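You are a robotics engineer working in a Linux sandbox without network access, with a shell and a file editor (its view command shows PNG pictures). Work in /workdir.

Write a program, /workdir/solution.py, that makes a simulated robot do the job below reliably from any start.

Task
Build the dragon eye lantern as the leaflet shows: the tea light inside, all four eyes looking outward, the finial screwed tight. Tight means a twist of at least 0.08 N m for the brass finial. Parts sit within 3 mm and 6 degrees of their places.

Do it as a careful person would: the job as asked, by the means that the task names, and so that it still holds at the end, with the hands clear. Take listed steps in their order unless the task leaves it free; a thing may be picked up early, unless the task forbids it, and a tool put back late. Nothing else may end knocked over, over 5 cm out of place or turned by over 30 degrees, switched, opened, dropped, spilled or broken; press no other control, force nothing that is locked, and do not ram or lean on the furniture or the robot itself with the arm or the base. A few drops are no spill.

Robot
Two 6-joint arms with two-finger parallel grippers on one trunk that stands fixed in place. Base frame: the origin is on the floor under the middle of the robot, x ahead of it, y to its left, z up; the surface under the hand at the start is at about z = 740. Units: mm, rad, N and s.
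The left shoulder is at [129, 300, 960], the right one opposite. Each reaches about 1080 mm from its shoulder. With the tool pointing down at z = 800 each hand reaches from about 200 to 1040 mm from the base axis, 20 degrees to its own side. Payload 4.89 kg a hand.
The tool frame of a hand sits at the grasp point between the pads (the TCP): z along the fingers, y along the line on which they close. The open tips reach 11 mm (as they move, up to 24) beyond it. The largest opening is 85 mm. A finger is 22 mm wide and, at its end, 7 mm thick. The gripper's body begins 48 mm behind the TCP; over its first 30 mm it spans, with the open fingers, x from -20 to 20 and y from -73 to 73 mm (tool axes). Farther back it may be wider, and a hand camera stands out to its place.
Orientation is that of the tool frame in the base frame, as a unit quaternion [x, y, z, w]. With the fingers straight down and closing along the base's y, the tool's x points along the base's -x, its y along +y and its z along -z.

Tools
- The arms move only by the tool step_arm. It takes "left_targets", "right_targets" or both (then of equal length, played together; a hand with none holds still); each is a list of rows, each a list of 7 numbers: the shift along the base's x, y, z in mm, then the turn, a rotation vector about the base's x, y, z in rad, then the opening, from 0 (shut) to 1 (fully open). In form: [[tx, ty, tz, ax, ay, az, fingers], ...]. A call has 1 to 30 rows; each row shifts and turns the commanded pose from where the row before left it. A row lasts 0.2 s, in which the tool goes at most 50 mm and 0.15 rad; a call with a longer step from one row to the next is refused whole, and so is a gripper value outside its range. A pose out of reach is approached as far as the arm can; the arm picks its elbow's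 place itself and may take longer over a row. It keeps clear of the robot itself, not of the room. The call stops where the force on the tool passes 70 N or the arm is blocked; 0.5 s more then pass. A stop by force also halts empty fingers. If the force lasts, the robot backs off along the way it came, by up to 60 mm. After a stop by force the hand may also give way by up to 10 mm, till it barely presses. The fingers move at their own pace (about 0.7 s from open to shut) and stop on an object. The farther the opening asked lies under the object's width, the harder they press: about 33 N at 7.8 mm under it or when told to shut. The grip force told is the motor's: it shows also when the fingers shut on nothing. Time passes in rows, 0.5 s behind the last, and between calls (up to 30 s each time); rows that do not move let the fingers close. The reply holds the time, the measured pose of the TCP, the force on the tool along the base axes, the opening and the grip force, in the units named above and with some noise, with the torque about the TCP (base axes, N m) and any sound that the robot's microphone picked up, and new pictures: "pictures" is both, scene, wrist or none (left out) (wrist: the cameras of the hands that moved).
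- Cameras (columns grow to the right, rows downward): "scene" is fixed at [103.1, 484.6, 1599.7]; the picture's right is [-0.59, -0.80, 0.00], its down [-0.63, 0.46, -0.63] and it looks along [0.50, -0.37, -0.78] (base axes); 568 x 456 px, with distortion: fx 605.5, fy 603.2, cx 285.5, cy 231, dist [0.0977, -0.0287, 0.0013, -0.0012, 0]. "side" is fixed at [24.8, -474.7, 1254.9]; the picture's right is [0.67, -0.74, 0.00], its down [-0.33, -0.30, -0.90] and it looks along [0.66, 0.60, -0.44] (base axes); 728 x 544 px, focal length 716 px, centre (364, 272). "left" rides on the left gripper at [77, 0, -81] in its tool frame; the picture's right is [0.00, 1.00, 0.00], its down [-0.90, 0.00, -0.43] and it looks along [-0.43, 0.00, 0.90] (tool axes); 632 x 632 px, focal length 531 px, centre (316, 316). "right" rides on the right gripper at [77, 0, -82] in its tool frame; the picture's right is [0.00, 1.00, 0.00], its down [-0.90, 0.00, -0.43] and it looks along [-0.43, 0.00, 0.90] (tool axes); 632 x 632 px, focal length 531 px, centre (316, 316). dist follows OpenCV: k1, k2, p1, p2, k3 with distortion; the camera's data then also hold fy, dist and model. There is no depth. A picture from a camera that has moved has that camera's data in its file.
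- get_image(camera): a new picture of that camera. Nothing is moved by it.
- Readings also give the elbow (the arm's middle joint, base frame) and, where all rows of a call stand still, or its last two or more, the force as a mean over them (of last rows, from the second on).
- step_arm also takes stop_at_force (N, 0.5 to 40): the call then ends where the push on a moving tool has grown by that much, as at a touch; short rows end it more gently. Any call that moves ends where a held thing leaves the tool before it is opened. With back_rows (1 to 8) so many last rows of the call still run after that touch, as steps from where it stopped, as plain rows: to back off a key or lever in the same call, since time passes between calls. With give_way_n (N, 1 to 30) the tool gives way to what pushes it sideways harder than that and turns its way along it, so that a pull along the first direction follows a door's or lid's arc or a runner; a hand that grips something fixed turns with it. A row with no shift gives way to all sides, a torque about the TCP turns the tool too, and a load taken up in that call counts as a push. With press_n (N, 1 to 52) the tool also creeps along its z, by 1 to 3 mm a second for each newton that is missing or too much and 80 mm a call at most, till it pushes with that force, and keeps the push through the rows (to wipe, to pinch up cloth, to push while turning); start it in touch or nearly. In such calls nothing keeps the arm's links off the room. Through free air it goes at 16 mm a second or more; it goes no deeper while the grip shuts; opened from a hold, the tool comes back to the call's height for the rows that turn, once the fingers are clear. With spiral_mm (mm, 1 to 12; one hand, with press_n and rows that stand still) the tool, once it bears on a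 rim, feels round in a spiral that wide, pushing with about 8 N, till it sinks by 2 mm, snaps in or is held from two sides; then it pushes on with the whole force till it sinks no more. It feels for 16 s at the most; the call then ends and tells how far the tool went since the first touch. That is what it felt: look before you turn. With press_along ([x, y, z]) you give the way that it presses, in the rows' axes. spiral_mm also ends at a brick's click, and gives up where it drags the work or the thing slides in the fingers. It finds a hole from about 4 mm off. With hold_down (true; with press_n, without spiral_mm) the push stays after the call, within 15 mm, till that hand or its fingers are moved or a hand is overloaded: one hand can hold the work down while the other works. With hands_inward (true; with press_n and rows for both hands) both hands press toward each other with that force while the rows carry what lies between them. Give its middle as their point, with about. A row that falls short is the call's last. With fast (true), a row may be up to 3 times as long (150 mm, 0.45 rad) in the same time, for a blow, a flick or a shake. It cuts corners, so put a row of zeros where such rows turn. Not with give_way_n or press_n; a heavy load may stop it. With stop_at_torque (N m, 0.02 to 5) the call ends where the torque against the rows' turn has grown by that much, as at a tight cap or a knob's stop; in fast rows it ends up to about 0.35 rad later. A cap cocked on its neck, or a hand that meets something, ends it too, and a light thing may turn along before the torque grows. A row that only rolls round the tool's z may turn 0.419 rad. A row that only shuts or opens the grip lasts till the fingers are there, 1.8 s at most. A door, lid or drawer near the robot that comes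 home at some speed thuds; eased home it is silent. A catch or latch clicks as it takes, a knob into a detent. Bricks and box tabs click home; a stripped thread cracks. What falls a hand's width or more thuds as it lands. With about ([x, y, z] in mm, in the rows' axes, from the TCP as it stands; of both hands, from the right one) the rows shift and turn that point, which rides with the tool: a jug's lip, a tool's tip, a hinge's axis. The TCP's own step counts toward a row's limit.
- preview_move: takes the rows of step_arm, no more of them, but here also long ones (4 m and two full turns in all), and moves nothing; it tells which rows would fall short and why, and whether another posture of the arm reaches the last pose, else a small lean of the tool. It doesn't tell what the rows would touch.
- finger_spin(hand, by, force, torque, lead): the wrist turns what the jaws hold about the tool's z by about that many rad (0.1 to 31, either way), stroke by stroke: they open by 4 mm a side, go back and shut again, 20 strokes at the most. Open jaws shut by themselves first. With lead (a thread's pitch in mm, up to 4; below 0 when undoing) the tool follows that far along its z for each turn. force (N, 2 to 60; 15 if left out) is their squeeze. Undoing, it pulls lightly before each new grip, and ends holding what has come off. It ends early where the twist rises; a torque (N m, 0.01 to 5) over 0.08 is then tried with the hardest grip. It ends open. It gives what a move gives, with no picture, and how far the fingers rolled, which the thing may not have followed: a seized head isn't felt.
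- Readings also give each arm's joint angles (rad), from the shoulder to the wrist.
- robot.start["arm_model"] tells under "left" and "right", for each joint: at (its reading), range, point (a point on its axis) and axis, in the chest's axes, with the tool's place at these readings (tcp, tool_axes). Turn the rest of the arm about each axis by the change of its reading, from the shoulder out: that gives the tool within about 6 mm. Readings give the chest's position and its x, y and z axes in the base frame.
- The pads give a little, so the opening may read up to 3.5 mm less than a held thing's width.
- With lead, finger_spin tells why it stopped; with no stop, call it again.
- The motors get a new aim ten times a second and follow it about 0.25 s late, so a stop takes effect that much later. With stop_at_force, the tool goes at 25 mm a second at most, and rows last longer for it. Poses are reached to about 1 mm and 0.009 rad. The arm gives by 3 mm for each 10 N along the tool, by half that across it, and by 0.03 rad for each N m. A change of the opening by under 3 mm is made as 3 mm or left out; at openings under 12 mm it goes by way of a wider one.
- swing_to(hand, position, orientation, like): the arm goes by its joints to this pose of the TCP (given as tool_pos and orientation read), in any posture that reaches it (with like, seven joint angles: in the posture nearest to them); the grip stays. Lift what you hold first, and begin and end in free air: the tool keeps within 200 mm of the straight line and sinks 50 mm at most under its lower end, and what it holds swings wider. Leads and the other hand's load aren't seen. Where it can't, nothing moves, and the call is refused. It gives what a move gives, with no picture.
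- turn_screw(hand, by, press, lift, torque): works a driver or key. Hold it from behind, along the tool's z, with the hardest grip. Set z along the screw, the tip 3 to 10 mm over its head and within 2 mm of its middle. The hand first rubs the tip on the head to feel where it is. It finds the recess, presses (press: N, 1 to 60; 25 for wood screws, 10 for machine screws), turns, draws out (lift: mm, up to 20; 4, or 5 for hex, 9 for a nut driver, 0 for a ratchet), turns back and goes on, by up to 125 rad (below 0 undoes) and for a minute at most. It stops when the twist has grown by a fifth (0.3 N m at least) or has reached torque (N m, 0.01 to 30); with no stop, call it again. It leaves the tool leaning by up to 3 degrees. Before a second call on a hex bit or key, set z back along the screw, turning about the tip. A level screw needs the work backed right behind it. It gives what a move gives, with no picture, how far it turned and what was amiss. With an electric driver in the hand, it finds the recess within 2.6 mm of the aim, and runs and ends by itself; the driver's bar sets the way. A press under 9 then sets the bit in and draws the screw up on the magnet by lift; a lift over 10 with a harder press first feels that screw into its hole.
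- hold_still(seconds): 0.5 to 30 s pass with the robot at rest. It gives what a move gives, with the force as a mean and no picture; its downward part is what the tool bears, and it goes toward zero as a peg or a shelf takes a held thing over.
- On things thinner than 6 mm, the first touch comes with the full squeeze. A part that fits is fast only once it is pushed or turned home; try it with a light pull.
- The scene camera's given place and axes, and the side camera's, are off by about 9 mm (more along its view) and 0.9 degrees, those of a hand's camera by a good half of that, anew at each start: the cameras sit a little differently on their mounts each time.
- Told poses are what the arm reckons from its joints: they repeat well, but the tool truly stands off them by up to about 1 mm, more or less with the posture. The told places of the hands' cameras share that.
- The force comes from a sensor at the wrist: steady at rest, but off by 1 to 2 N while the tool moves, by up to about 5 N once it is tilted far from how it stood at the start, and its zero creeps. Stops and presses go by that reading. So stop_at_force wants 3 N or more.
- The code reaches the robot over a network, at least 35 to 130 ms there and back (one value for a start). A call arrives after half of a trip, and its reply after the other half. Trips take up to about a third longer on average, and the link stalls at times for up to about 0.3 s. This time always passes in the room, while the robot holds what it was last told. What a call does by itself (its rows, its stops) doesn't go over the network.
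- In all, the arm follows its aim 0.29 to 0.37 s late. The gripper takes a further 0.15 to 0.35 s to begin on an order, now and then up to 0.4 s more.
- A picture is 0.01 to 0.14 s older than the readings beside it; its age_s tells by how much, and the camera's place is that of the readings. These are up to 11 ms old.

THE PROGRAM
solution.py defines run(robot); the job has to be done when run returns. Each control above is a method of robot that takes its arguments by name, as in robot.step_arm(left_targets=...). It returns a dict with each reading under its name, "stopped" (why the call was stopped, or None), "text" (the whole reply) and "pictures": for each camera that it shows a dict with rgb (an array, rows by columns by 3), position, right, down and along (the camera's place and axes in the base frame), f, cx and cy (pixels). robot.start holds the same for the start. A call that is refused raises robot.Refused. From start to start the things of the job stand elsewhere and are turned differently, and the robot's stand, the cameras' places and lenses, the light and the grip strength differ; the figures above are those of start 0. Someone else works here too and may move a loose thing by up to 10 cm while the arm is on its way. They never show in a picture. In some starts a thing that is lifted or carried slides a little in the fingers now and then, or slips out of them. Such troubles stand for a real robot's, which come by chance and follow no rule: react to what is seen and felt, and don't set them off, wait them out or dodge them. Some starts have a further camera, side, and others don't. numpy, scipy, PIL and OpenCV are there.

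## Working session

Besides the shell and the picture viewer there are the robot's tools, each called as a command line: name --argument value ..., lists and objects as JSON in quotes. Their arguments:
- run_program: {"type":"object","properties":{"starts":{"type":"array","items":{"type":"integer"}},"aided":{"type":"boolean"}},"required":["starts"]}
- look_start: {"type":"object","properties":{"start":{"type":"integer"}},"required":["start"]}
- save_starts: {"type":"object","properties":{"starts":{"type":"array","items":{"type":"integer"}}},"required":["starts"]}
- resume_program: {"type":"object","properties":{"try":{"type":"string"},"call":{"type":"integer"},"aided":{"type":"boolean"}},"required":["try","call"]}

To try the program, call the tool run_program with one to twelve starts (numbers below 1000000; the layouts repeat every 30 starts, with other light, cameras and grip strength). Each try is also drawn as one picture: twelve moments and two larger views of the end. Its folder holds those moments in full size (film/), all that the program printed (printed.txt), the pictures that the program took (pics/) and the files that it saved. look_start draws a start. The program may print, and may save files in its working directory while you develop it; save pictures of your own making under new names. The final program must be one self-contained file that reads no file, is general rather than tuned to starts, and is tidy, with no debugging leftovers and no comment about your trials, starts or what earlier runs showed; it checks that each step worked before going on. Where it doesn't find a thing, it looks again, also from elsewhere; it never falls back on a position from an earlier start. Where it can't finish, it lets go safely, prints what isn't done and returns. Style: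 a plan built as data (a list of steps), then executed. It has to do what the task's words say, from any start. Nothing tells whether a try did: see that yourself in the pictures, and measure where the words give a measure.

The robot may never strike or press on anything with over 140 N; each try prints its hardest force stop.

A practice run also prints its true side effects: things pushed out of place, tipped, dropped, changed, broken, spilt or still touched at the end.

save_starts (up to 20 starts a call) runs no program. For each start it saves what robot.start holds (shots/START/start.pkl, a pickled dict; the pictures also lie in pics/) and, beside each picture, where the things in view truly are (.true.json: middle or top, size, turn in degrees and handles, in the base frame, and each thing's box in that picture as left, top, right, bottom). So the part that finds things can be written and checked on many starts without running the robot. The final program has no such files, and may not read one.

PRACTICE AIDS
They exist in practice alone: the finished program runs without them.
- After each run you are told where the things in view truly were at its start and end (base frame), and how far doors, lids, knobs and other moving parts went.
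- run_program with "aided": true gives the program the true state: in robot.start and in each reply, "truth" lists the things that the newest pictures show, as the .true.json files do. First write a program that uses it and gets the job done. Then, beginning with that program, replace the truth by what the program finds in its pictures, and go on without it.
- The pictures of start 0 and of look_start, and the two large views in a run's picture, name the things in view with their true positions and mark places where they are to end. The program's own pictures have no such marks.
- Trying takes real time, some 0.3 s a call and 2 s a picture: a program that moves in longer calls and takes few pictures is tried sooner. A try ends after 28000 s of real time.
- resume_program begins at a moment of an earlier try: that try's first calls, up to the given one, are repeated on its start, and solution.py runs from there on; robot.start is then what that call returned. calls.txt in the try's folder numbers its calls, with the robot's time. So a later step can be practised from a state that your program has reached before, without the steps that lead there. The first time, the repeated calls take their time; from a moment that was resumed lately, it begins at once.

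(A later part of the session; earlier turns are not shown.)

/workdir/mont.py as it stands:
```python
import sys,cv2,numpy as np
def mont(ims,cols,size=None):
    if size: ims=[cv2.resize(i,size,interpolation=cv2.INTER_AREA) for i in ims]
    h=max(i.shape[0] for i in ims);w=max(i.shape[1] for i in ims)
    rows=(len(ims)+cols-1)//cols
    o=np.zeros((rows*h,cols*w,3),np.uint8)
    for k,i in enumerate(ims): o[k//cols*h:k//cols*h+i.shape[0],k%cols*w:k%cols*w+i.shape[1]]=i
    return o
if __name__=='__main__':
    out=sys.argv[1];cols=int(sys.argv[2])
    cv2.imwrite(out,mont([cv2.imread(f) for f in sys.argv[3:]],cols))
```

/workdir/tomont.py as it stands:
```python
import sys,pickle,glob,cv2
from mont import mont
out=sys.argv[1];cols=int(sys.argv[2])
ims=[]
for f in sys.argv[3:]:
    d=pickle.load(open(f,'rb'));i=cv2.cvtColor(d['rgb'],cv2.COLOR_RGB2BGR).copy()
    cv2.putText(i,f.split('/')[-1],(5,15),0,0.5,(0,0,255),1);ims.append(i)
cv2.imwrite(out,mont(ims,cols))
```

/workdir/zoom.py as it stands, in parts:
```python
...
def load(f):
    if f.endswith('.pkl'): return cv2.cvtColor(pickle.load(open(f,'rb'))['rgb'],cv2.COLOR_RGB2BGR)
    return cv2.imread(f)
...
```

View /workdir/start0/pics/000_scene.png

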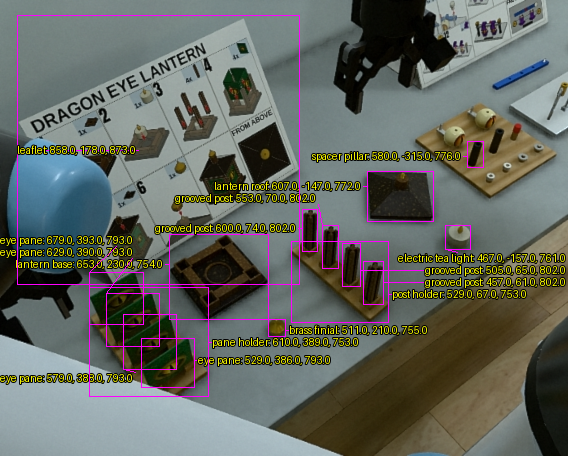

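```bash
cd /workdir && ls runs/003_start0 runs/004_start0 runs/006_start0 v; cat explore1.py; cat m_rest.py; cat shots/0/pics/000_scene.true.json | head -c 2500
```

```text
runs/003_start0:
calls.txt
film
film.png
pics
printed.txt
solution.py
v_000_roof.pkl
v_001_roof.pkl
v_002_roof.pkl
v_003_tea.pkl
v_004_post.pkl
v_005_post.pkl
v_006_post.pkl
v_007_post.pkl
v_008_base.pkl
v_009_base.pkl
v_010_base.pkl
v_011_base.pkl
v_012_base.pkl
v_013_base.pkl
v_014_finial.pkl
v_015_finial.pkl
v_016_pane.pkl
v_017_pane.pkl
v_018_pane.pkl
v_019_pane.pkl
v_020_leaflet.pkl

runs/004_start0:
calls.txt
film
film.png
pics
printed.txt
solution.py
v_000_cal.pkl
v_001_cal.pkl
v_002_cal.pkl
v_003_cal.pkl
v_004_cal.pkl
v_005_cal.pkl
v_006_finial.pkl
v_007_finial.pkl
v_008_finialopen.pkl
v_009_finialshut.pkl
v_010_finialheld.pkl
v_011_finialheld.pkl
v_012_finialside.pkl
v_013_finialside.pkl
v_014_finialside.pkl
v_015_finialside.pkl
v_016_roof.pkl
v_017_roof.pkl
v_018_roofopen.pkl
v_019_roofshut.pkl
v_020_roofheld.pkl
v_021_roofside.pkl
v_022_roofside.pkl
v_023_roofside.pkl
v_024_roofside.pkl
v_025_post.pkl
v_026_post.pkl
v_027_postopen.pkl
v_028_postshut.pkl
v_029_postheld.pkl
v_030_postheld.pkl
v_031_postside.pkl
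v_032_postside.pkl
v_033_postside.pkl
v_034_postside.pkl
v_035_posthover.pkl
v_036_postin.pkl
v_037_postin.pkl
v_038_postin.pkl
v_039_postin.pkl
v_040_postin.pkl
v_041_pane.pkl
v_042_pane.pkl
v_043_pane.pkl
v_044_paneopen.pkl
v_045_paneshut.pkl
v_046_paneheld.pkl
v_047_paneheld.pkl
v_048_paneside.pkl
v_049_paneside.pkl
v_050_paneside.pkl
v_051_paneside.pkl

runs/006_start0:
calls.txt
film
film.png
left.pkl
pics
printed.txt
solution.py
v_000_x.pkl
v_001_x.pkl
v_002_x.pkl
v_003_x.pkl

v:
a.png
b.png
c.png
d.png
def run(robot):
    log=[]
    L=Hand(robot,'left',log);R=Hand(robot,'right',log)
    T={}
    tr=robot.start['truth']; print(type(tr), str(tr)[:600])
    for t in (tr['things'] if isinstance(tr,dict) and 'things' in tr else tr): T.setdefault(t['name'],[]).append(t)
    c=lambda n,i=0: np.array(T[n][i]['centre'])
    rep=robot.get_image(camera='right'); print(rep.keys(), rep['text'])
    R.view(c('lantern roof'),0,230); print(R.rep['text']); R.snap('roof')
    R.view(c('lantern roof')+[0,0,20],0.8,170); R.snap('roof')
    R.view(c('lantern roof')+[0,0,10],0,190,-0.6); R.snap('roof')
    R.go(R.p+[0,0,100],pose_R(0))
    R.view(c('electric tea light'),0,170); R.snap('tea')
    R.go(R.p+[0,0,120],pose_R(0))
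    p=c('grooved post',0)+[0,0,50]
    R.view(p,0,150); R.snap('post')
    R.view(p,0.8,150); R.snap('post')
    R.view(p,0,150,0.44); R.snap('post')
    R.view(p-[0,0,45],1.2,230,-0.5); R.snap('post')
    R.go(R.p+[0,0,100],pose_R(0))
    R.go([500,-250,1000],pose_R(0))
    b=c('lantern base')
    L.view(b,0,300); L.snap('base')
    L.view(b,0,200); L.snap('base')
    L.view(b,0.7,220); L.snap('base')
    L.view(b,-0.7,220); L.snap('base')
    L.view(b,0,240,0.44); L.snap('base')
    L.view(b+[-43,-43,10],0,170,0.44); L.snap('base')
    L.go(L.p+[0,0,100],pose_R(0))
    L.view(c('brass finial'),0,260); L.snap('finial')
    L.view(c('brass finial'),0,170); L.snap('finial')
    L.go(L.p+[0,0,150],pose_R(0))
    p=c('eye pane',0)
    L.view(p,0,200); L.snap('pane')
    L.view(p+[0,0,40],0,160,0.44); L.snap('pane')
    L.view(p,0,220,-0.5); L.snap('pane')
    L.view(p+[50,0,0],-1.52,230,-0.3); L.snap('pane')
    L.go(L.p+[0,0,150],pose_R(0))
    L.view([840,178,873],0,430,-0.5); L.snap('leaflet')
from devfit import *
R='runs/004_start0/'
def G(*ns): return [V(glob.glob(R+f'v_{n:03d}_*')[0]) for n in ns]
ML=dict(zip([f'mleft{j}' for j in range(6)],[2.19,-3.04,3.25,*np.radians([-.65,-.07,-.06])]))
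MR=dict(zip([f'mright{j}' for j in range(6)],[-.49,-2.57,-1.24,-.0023,.0046,.0011]))
@cached
def pane(w,t,h,c,d,t2):
    e=[]
    for sx in(1,-1):
        for sy in(1,-1):
            e.append([[sx*w,sy*t,d],[sx*w,sy*t,h-d]])
            for z,z2 in((0,d),(h,h-d)): e.append([[sx*w,sy*t,z2],[sx*(w-c),sy*t2,z]])
    e+=[loop(square(w-c,0,t2)),loop(square(w-c,h,t2))]
    return Shape(e,[np.r_[square(w-c,0,t2),square(w,d,t),square(w,h-d,t),square(w-c,h,t2)]])
vs=G(41,42,43,44)+[V(f) for f in sorted(glob.glob('runs/003_start0/v_01[6-9]*'))]
def model(x,v): return [(pane(x,'w t h c d t2'.split()),frame([x[f'x{i}'],x[f'y{i}'],752],[0,0,x[f'a{i}']])@frame(turn=(x[f'l{i}'],0,0))) for i in range(2)]
x0=dict(w=37.5,t=1.9,h=83,c=1.4,d=3,t2=1.3,**ML);sig=dict(w=1,t=1,h=1,c=1,d=1,t2=1)
for i in range(2):
    x0.update({f'x{i}':534+50*i,f'y{i}':386.4+2.3*i,f'a{i}':np.radians(-87.3),f'l{i}':0.055});sig.update({f'x{i}':3,f'y{i}':1,f'a{i}':.02,f'l{i}':.05})
x=bundle(vs,model,x0,{k:v for k,v in sig.items() if k[-1] in '01' and k!='t2'},reaches=(12,8,6,4,3))
x=bundle(vs,model,x,sig,reaches=(3,2,2,1.5,1.5),draw='v/a.png')
@cached
def fin(r,z0,z1,r2,z2,r3,z3,rc):
    return Shape([rim(r,z0),rim(r-.4,z1),rim(r3,z3,8),rim(rc,0)],[np.r_[circle(r,z0),circle(r,z1),circle(r2,z2)],np.r_[circle(r2,z2),circle(r3,z3)],np.r_[circle(rc,0),circle(rc,z0)]],[(r,z0,r,z1),(r-.4,z1,r2,z2),(r2,z2,r3,z3),(rc,0,rc,z0)])
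K='r z0 z1 r2 z2 r3 z3 rc'.split()
vs=G(6,7,8)+[V(f) for f in sorted(glob.glob('runs/003_start0/v_01[45]*'))]
x0=dict(x=511.5,y=210,r=13.4,z0=5,z1=13,r2=3,z2=24,r3=1,z3=31,rc=8.7,**ML);sig=dict(x=1,y=1,r=1,z0=1,z1=1,r2=1,z2=1,r3=1,z3=1)
x=bundle(vs,lambda x,v:[(fin(x,K),frame([x['x'],x['y'],740]))],x0,sig,reaches=(4,3,2,2,1.5,1.5),draw='v/b.png',zoomk=6)
cv2.imwrite('v/a.png',np.r_[cv2.imread('v/a.png'),cv2.imread('v/b.png')[:630]])
{"time_s": 0.0, "things": [{"name": "lantern base", "centre": [653.0, 230.0, 754.0], "size": [122.0, 122.0, 28.0], "yaw": -180.0, "tilt": 0, "foot_top_z": [740.0, 768.0], "box": [169, 234, 268, 319]}, {"name": "electric tea light", "centre": [467.0, -157.0, 761.0], "size": [38.0, 38.0, 43.0], "yaw": -5.0, "tilt": 0, "foot_top_z": [740.0, 783.0], "box": [445, 225, 470, 249]}, {"name": "grooved post", "centre": [457.0, 61.0, 802.0], "size": [16.0, 16.0, 100.0], "yaw": -85.0, "tilt": 0, "foot_top_z": [752.0, 852.0], "box": [363, 261, 383, 304]}, {"name": "eye pane", "centre": [529.0, 386.0, 793.0], "size": [75.0, 11.0, 83.0], "yaw": -87.0, "tilt": 3, "foot_top_z": [752.0, 835.0], "box": [141, 338, 194, 387]}, {"name": "grooved post", "centre": [505.0, 65.0, 802.0], "size": [16.0, 16.0, 100.0], "yaw": -85.0, "tilt": 0, "foot_top_z": [752.0, 852.0], "box": [342, 243, 360, 286]}, {"name": "eye pane", "centre": [579.0, 388.0, 793.0], "size": [75.0, 11.0, 83.0], "yaw": -87.0, "tilt": 3, "foot_top_z": [752.0, 835.0], "box": [123, 314, 176, 369]}, {"name": "grooved post", "centre": [553.0, 70.0, 802.0], "size": [16.0, 16.0, 100.0], "yaw": -85.0, "tilt": 0, "foot_top_z": [752.0, 852.0], "box": [322, 225, 338, 268]}, {"name": "eye pane", "centre": [629.0, 390.0, 793.0], "size": [75.0, 11.0, 83.0], "yaw": -87.0, "tilt": 3, "foot_top_z": [752.0, 835.0], "box":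 [106, 293, 159, 346]}, {"name": "grooved post", "centre": [600.0, 74.0, 802.0], "size": [16.0, 16.0, 100.0], "yaw": -85.0, "tilt": 0, "foot_top_z": [752.0, 852.0], "box": [302, 209, 317, 251]}, {"name": "eye pane", "centre": [679.0, 393.0, 793.0], "size": [75.0, 11.0, 83.0], "yaw": -87.0, "tilt": 3, "foot_top_z": [752.0, 835.0], "box": [89, 272, 143, 324]}, {"name": "lantern roof", "centre": [607.0, -147.0, 772.0], "size": [114.0, 114.0, 65.0], "yaw": 51.0, "tilt": 0, "foot_top_z": [740.0, 805.0], "box": [367, 171, 433, 221]}, {"name": "brass finial", "centre": [511.0, 210.0, 755.0], "size": [27.0, 27.0, 31.0], "yaw": 28.0, "tilt": 0, "foot_top_z": [740.0, 771.0], "box": [268, 319, 285, 336]}, {"name": "post holder", "centre": [529.0, 67.0, 753.0], "size": [46.0, 190.0, 26.0], "yaw": -85.0, "tilt": 0, "foot_top_z": [740.0, 766.0], "box": [291, 241, 388, 322]}, {"name": "pane holder", "centre": [610.0, 389.0, 753.0], "size": [92.0, 200.0, 26.0], "yaw": -87.0, "tilt": 0, "foot_top_z": [740.0, 766.0], "box": [89, 287, 208, 396]}, {"name": "leaflet", "centre": [858.0, 178.0, 873.0], "size": [420.0, 193.0, 265.0], "yaw
```

```bash
cd /workdir && python tomont.py v/a.png 3 runs/003_start0/v_000* runs/003_start0/v_003* runs/003_start0/v_005* runs/003_start0/v_009* runs/003_start0/v_015* runs/003_start0/v_016* && python tomont.py v/b.png 3 runs/004_start0/v_010* runs/004_start0/v_020* runs/004_start0/v_035* runs/004_start0/v_038* runs/004_start0/v_044* runs/004_start0/v_046*
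```

```text
(no output)
```

View /workdir/v/a.png

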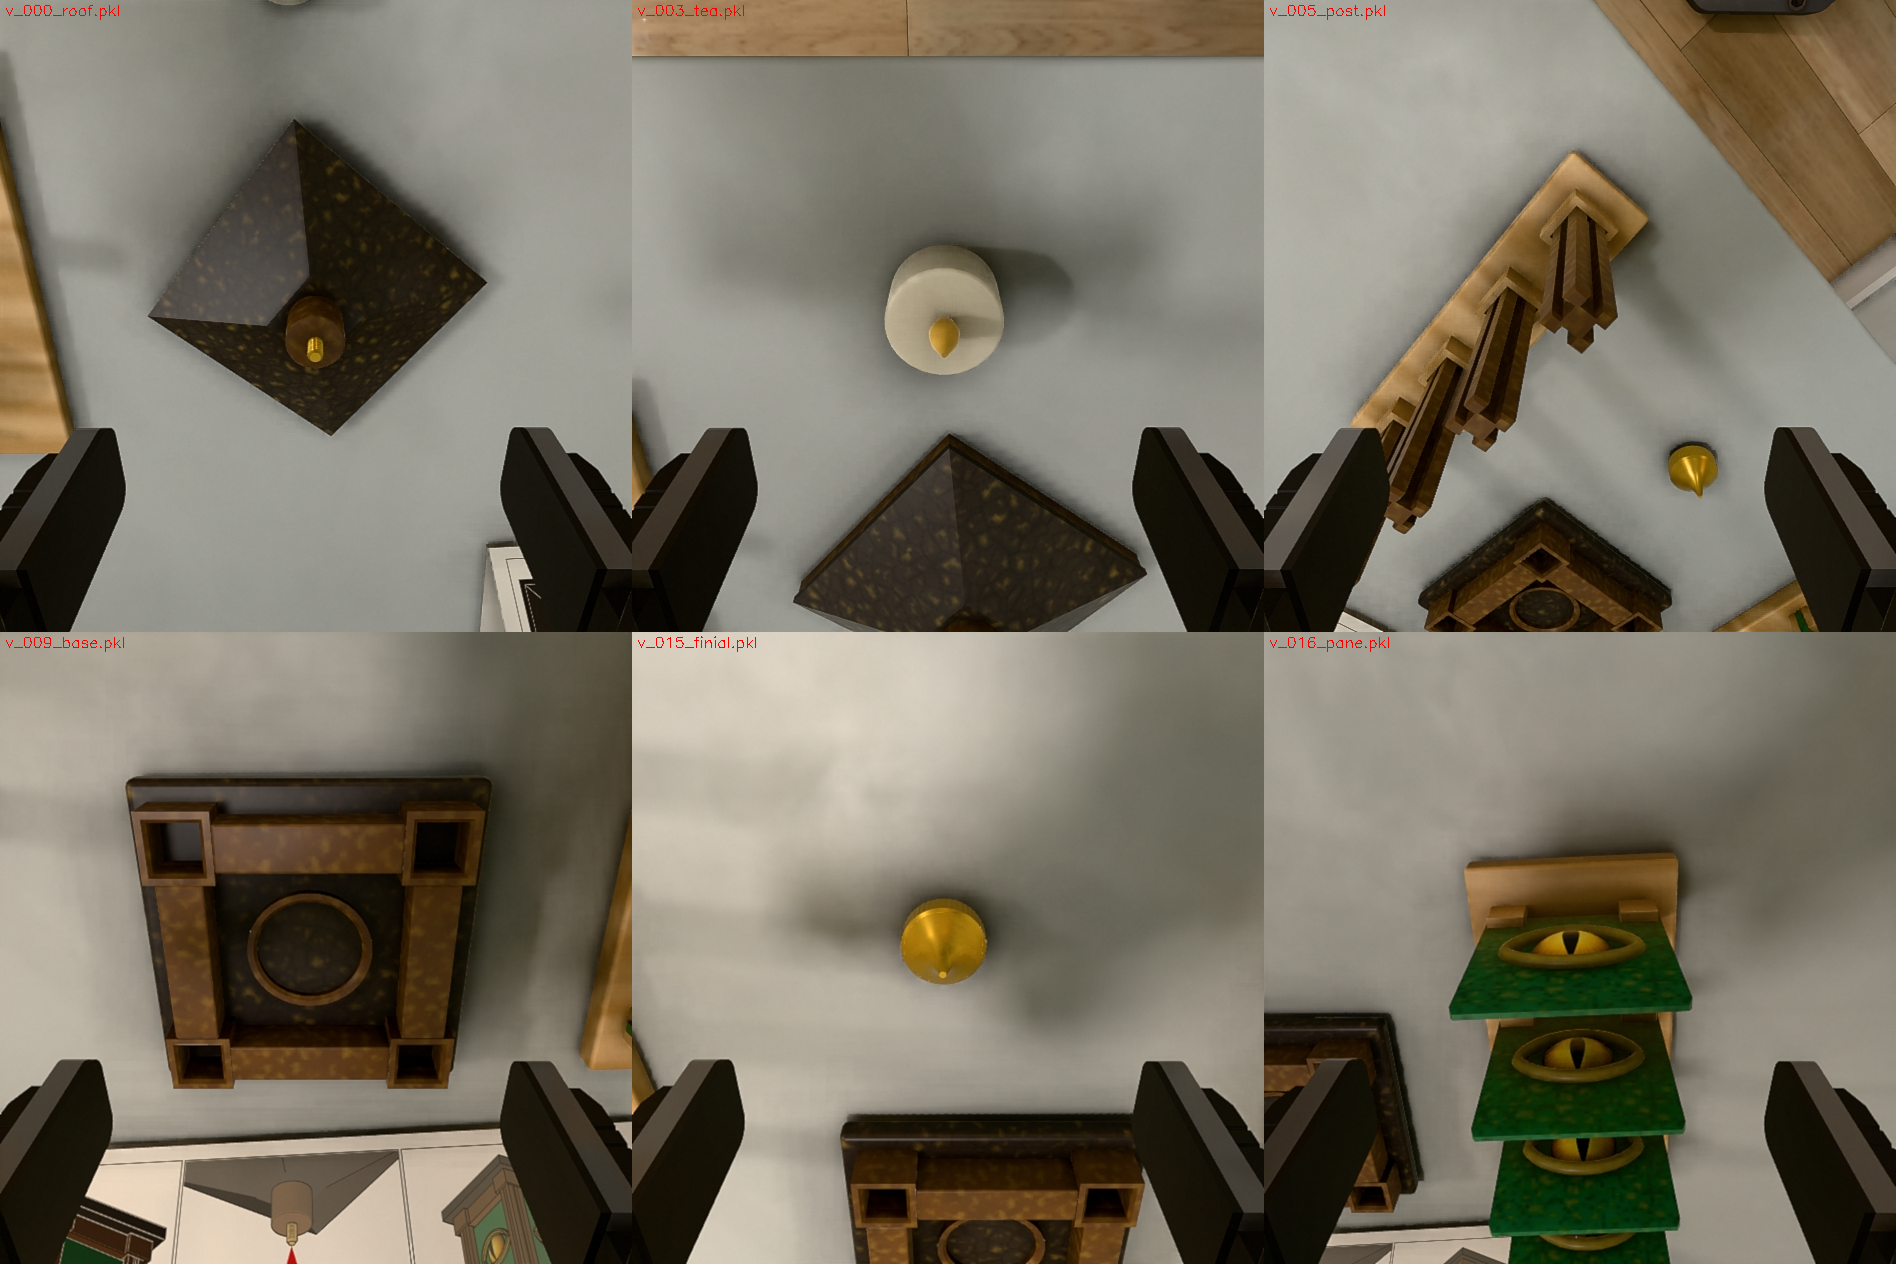

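View /workdir/v/b.png

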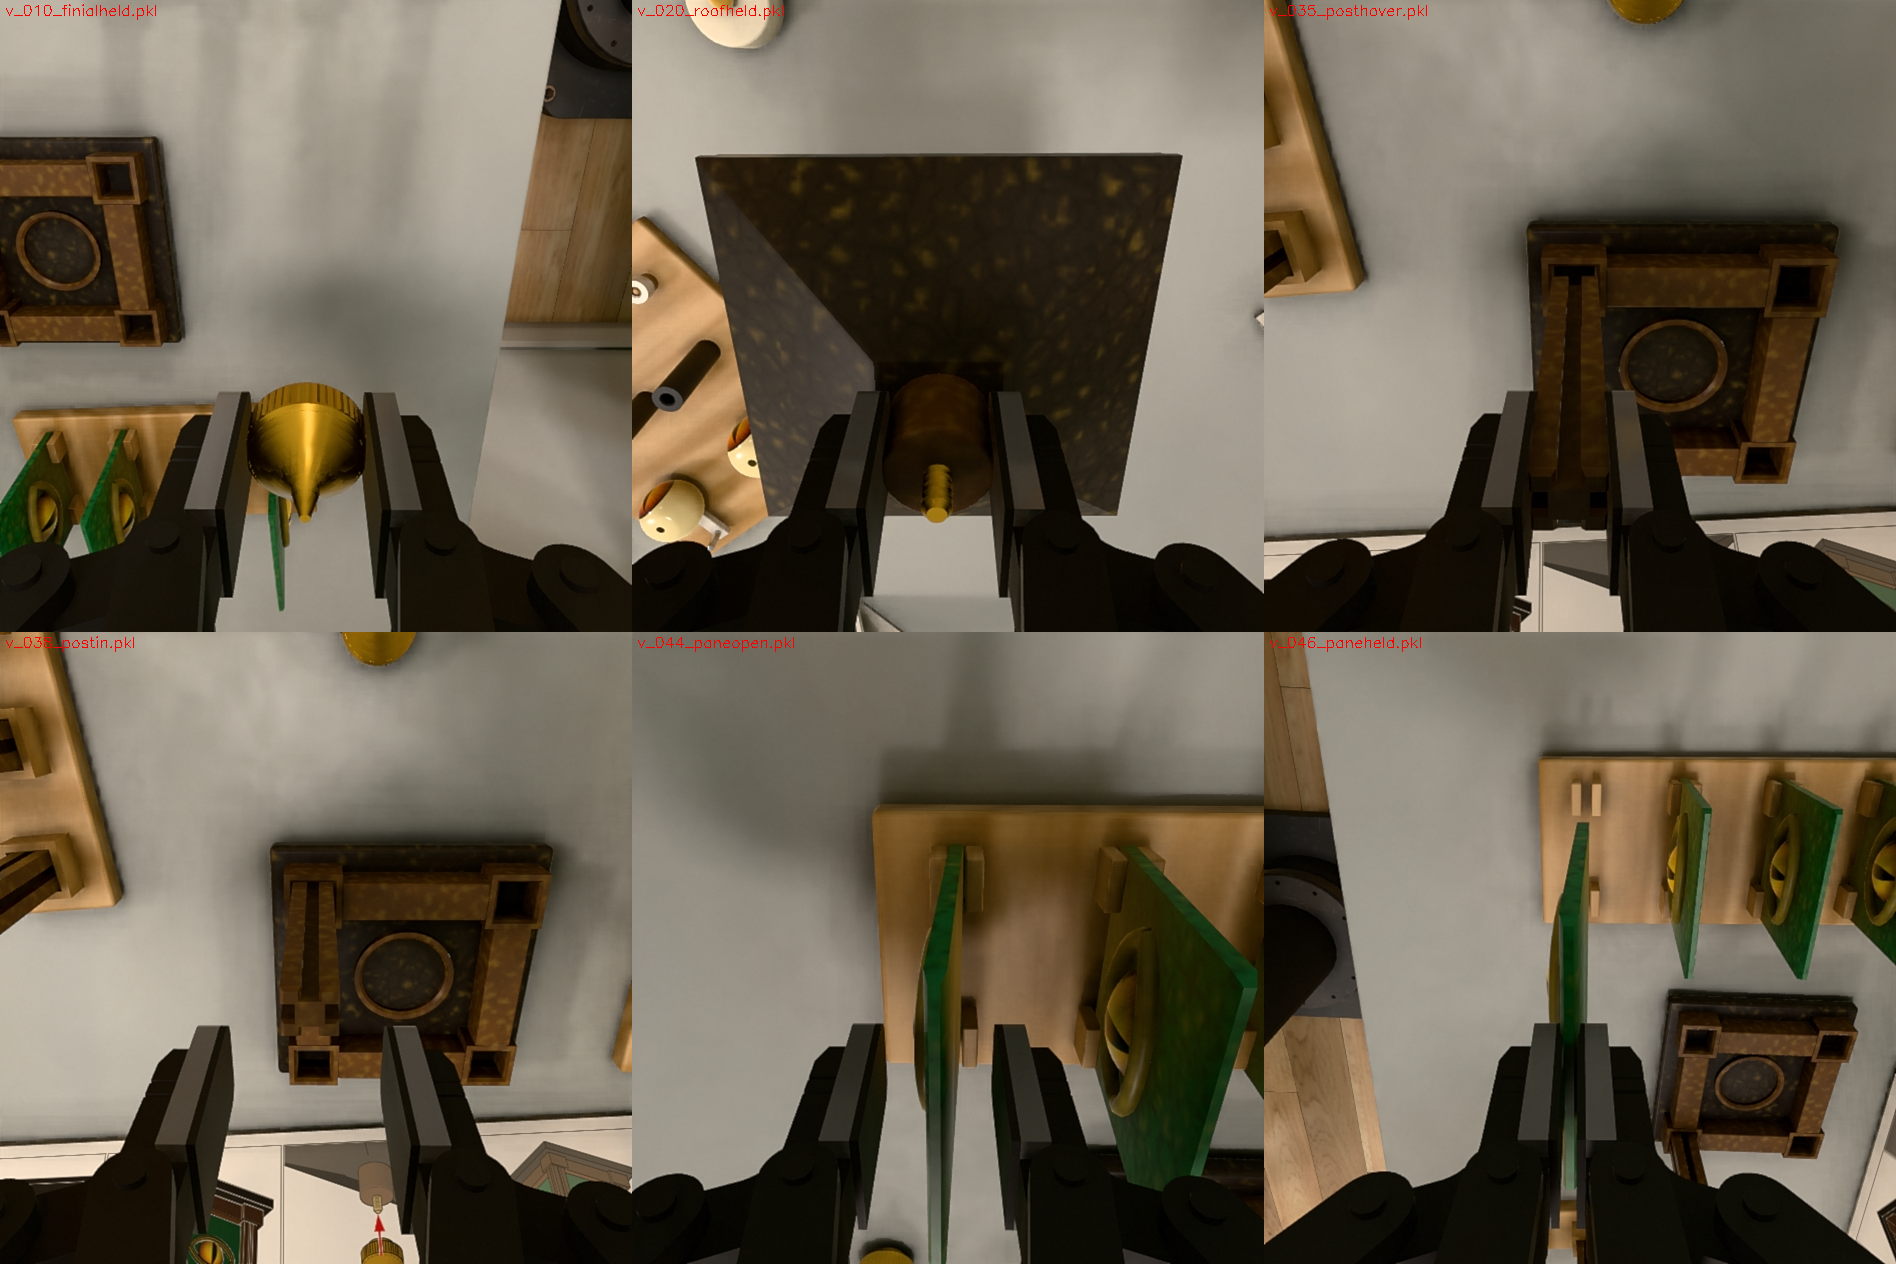

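```bash
cd /workdir && python - <<'E'
import pickle,cv2
d=pickle.load(open('runs/003_start0/v_020_leaflet.pkl','rb'))
cv2.imwrite('v/a.png',cv2.resize(d['rgb'][...,::-1],None,fx=2.4,fy=2.4,interpolation=cv2.INTER_CUBIC))
E
cat runs/004_start0/printed.txt | cut -c1-220 | head -70
```

```text
[ 76.98  -0.17 -81.42] rot [-19.98 -19.99  88.36]
err [ 0.43 -0.27  0.31] rot [-0.11 -0.   -0.11]
   by cam [ 0.3  -0.05 -0.21] rot [-0.06 -0.03 -0.05]
err [ 0.64 -0.81  0.11] rot [-0.09 -0.06 -0.06]
   by cam [ 0.31 -0.64  0.12] rot [-0.09 -0.08  0.  ]
err [-0.22  0.53 -1.05] rot [0.39 0.14 0.22]
   by cam [-0.43  0.29 -1.32] rot [0.37 0.16 0.2 ]
err [ 0.7  -0.95 -0.17] rot [-0.01 -0.03  0.12]
   by cam [ 0.53 -0.64 -0.  ] rot [ 0.   -0.04  0.11]
err [-0.63  0.4   0.11] rot [-0.35  0.1  -0.1 ]
   by cam [-0.55  0.92 -0.01] rot [-0.3   0.13 -0.05]
err [-0.14  0.43 -0.01] rot [-0.08 -0.06  0.24]
   by cam [-0.49  0.76  0.18] rot [ 0.   -0.09  0.25]
[653.78 230.27 739.96] rot [  -0.     -0.   -179.78] 0.85928553 [ 2.19 -3.04  3.25] rot [-0.65 -0.07 -0.06]
finial [511.58 209.98 740.  ] rot [ 0.  0. 28.] 0.52419513
  down t=29.9 p=[511.8 210.4 766.1] F=[0.1 0.1 0.7] M=[-0.01  0.03  0.01] w=45.1 gf=0.0 stop=None []
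  down2 t=31.0 p=[511.3 209.7 766.2] F=[0.4 0.2 0.3] M=[-0.03  0.07  0.01] w=45.1 gf=0.0 stop=None []
  shut t=32.6 p=[511.3 209.7 766.2] F=[ 0.1  0.3 -0.1] M=[-0.04  0.02  0.  ] w=26.9 gf=33.3 stop=None []
  lift t=34.4 p=[510.9 209.8 785.7] F=[ 0.3  0.4 -1.3] M=[-0.05  0.04  0.  ] w=26.9 gf=32.6 stop=None []
  up t=36.1 p=[511.2 209.8 960.6] F=[-0.1 -0.1 -0.9] M=[ 0.02 -0.02  0.  ] w=26.9 gf=32.5 stop=None []
  back t=65.6 p=[511.5 209.7 766.2] F=[0.1 0.3 0.8] M=[-0.07 -0.02  0.  ] w=26.9 gf=32.9 stop=stopped in row 5 (left hand): the force on the tool changed by as much as was asked; the commanded pose now lies on the row's 
roof [ 606.94 -146.37  740.  ] rot [ 0.   0.  51.1] 0.7256975
  down t=85.1 p=[ 607.  -146.5  801.6] F=[ 0.8 -0.2  0.5] M=[0.03 0.12 0.01] w=44.8 gf=0.1 stop=None []
  down2 t=86.2 p=[ 607.  -146.5  800.6] F=[ 0.7 -0.2  0.6] M=[0.03 0.1  0.01] w=44.8 gf=0.1 stop=None []
  shut t=88.0 p=[ 606.9 -146.5  800.7] F=[0.9 0.3 0.8] M=[0.09 0.04 0.04] w=24.1 gf=32.8 stop=None []
  lift t=89.8 p=[ 606.5 -146.4  821. ] F=[-0.1  0.  -2. ] M=[ 0.02 -0.02  0.  ] w=24.1 gf=32.7 stop=None []
  up t=91.5 p=[ 606.8 -145.4  960.7] F=[ 0.7  0.4 -1.6] M=[-0.05  0.1   0.  ] w=24.1 gf=33.2 stop=None []
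  back t=119.8 p=[ 606.4 -146.9  802.9] F=[0.5 0.3 3. ] M=[0.15 0.05 0.06] w=23.4 gf=32.7 stop=None []
post [457.47  60.92 752.  ] rot [  0.08   0.05 -84.87] 0.79286623
  down t=136.8 p=[457.5  60.8 850.2] F=[0.8 0.  0.1] M=[0.02 0.12 0.01] w=34.6 gf=0.1 stop=None []
  down2 t=137.9 p=[457.5  60.8 850.2] F=[0.3 0.3 0.5] M=[-0.02  0.04  0.01] w=34.6 gf=0.0 stop=None []
  shut t=139.5 p=[457.5  60.8 850.2] F=[0.3 0.1 0.4] M=[-0.03  0.03  0.01] w=16.1 gf=32.9 stop=None []
  lift t=141.3 p=[457.5  60.5 870. ] F=[ 0.9 -0.3 -1. ] M=[ 0.05  0.13 -0.01] w=16.1 gf=33.0 stop=None []
  up t=142.6 p=[457.4  60.7 960.3] F=[ 0.3  0.  -0.6] M=[0.01 0.05 0.  ] w=16.1 gf=32.6 stop=None []
held [0.06 0.13 0.18] rot [-0.12  0.04 -0.  ] 0.7980188
base [653.49 230.01 739.91] rot [  -0.     -0.   -179.82] 0.962584
d [ -1.01  -0.48 -34.23]
  aligned t=171.0 p=[611.1 187.4 871.8] F=[ 0.1  0.2 -0.4] M=[-0.01  0.02  0.01] w=16.1 gf=32.9 stop=None []
  in0 t=172.1 p=[611.2 187.4 870.5] F=[-0.1  0.4 -0.1] M=[-0.05 -0.01  0.02] w=16.1 gf=32.6 stop=None []
  in1 t=173.2 p=[611.  187.3 868.2] F=[ 0.3  0.4 -0.2] M=[-0.04  0.04  0.01] w=16.1 gf=33.2 stop=None []
  in2 t=174.2 p=[611.  187.2 866.1] F=[-0.1 -0.2 -0.3] M=[0.04 0.   0.02] w=16.1 gf=32.7 stop=None []
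  in3 t=175.3 p=[611.  187.5 864.1] F=[0.2 0.  0.2] M=[0.02 0.06 0.01] w=16.1 gf=32.6 stop=None []
  in4 t=176.4 p=[611.6 187.8 862. ] F=[1.1 1.4 0.4] M=[ 0.09  0.02 -0.01] w=16.1 gf=32.9 stop=None []
  in5 t=177.5 p=[611.1 187.4 860.6] F=[1.7 2.1 1.7] M=[ 0.2  -0.07 -0.03] w=16.1 gf=32.8 stop=None []
  in6 t=178.6 p=[611.4 187.4 858.8] F=[0.9 1.  0.7] M=[ 0.08 -0.04  0.  ] w=16.1 gf=32.5 stop=None []
  in7 t=179.7 p=[611.4 187.8 856.7] F=[0.5 0.6 0. ] M=[ 0.06 -0.03  0.01] w=16.1 gf=32.8 stop=None []
  in8 t=180.8 p=[611.3 187.7 854.3] F=[ 0.3  0.5 -0.5] M=[-0.01 -0.02  0.01] w=16.1 gf=32.6 stop=None []
  in9 t=181.8 p=[611.  187.6 852.2] F=[1.  1.  0.7] M=[ 0.11 -0.05 -0.01] w=16.1 gf=32.5 stop=None []
  in10 t=182.9 p=[611.2 187.7 850.1] F=[0.8 0.6 1. ] M=[0.03 0.03 0.01] w=16.1 gf=32.7 stop=None []
  in11 t=184.0 p=[611.4 187.7 850.1] F=[0.  0.1 4.8] M=[0.08 0.06 0.02] w=16.1 gf=32.8 stop=None []
  in12 t=185.1 p=[611.5 187.6 850.1] F=[-0.3  0.7  9.5] M=[0.03 0.21 0.02] w=16.1 gf=32.9 stop=None []
  in13 t=186.2 p=[611.6 187.4 850.1] F=[-0.6  2.8 13.8] M=[0.02 0.15 0.  ] w=16.1 gf=32.9 stop=None []
  in14 t=187.3 p=[611.9 187.2 850.3] F=[-2.8  2.1 19.3] M=[-0.01  0.23  0.01] w=16.1 gf=33.0 stop=None []
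  in15 t=188.3 p=[611.9 187.1 850.3] F=[-2.4  3.7 23.6] M=[0.04 0.31 0.01] w=16.1 gf=32.8 stop=None []
  relax t=189.6 p=[611.8 187.1 850.3] F=[0.2 2.  9.6] M=[0.07 0.02 0.01] w=16.1 gf=32.7 stop=None []
  pull t=190.9 p=[611.8 187.3 850.3] F=[0.1 1.2 4.9] M=[-0.03  0.02  0.01] w=16.1 gf=32.7 stop=None []
  again t=192.2 p=[611.8 187.  850.3] F=[-0.2  2.7 11.8] M=[0.06 0.1  0.01] w=16.1 gf=32.4 stop=None []
  open t=194.4 p=[611.7 187.2 850.3] F=[0.1 0.3 0.1] M=[-0.04  0.01  0.01] w=35.3 gf=0.0 stop=None []
post [611.76 187.46 774.24] rot [  0.13   0.07 -89.71] 0.6625271
pane [530.04 386.39 749.98] rot [ -0.25   0.25 -87.27] 0.4159416
  down t=213.6 p=[530.4 386.2 830.1] F=[0.2 0.2 0.1] M=[-0.01  0.03  0.02] w=25.2 gf=0.0 stop=None []
  down2 t=214.7 p=[530.5 386.3 830.2] F=[ 0.3 -0.4 -0.3] M=[0.06 0.05 0.02] w=25.2 gf=0.0 stop=None []
  shut t=216.3 p=[530.7 386.3 830.1] F=[1.6 0.2 0.4] M=[-0.01 -0.01 -0.02] w=8.4 gf=32.8 stop=None []
  lift t=218.1 p=[530.8 387.  849.5] F=[ 0.7  0.1 -1.1] M=[0.   0.07 0.  ] w=3.8 gf=29.2 stop=None []
  up t=219.6 p=[530.2 386.5 960.5] F=[ 0.2  0.  -1.4] M=[0.01 0.03 0.  ] w=3.8 gf=29.3 stop=None []
  back t=245.6 p=[530.5 386.7 859.8] F=[ 0.1  0.  -0.8] M=[0.   0.02 0.  ] w=3.8 gf=28.8 stop=stopped in row 2 (left hand): the force on the tool changed by as much as was asked; the commanded pose now lies on the row's 
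```

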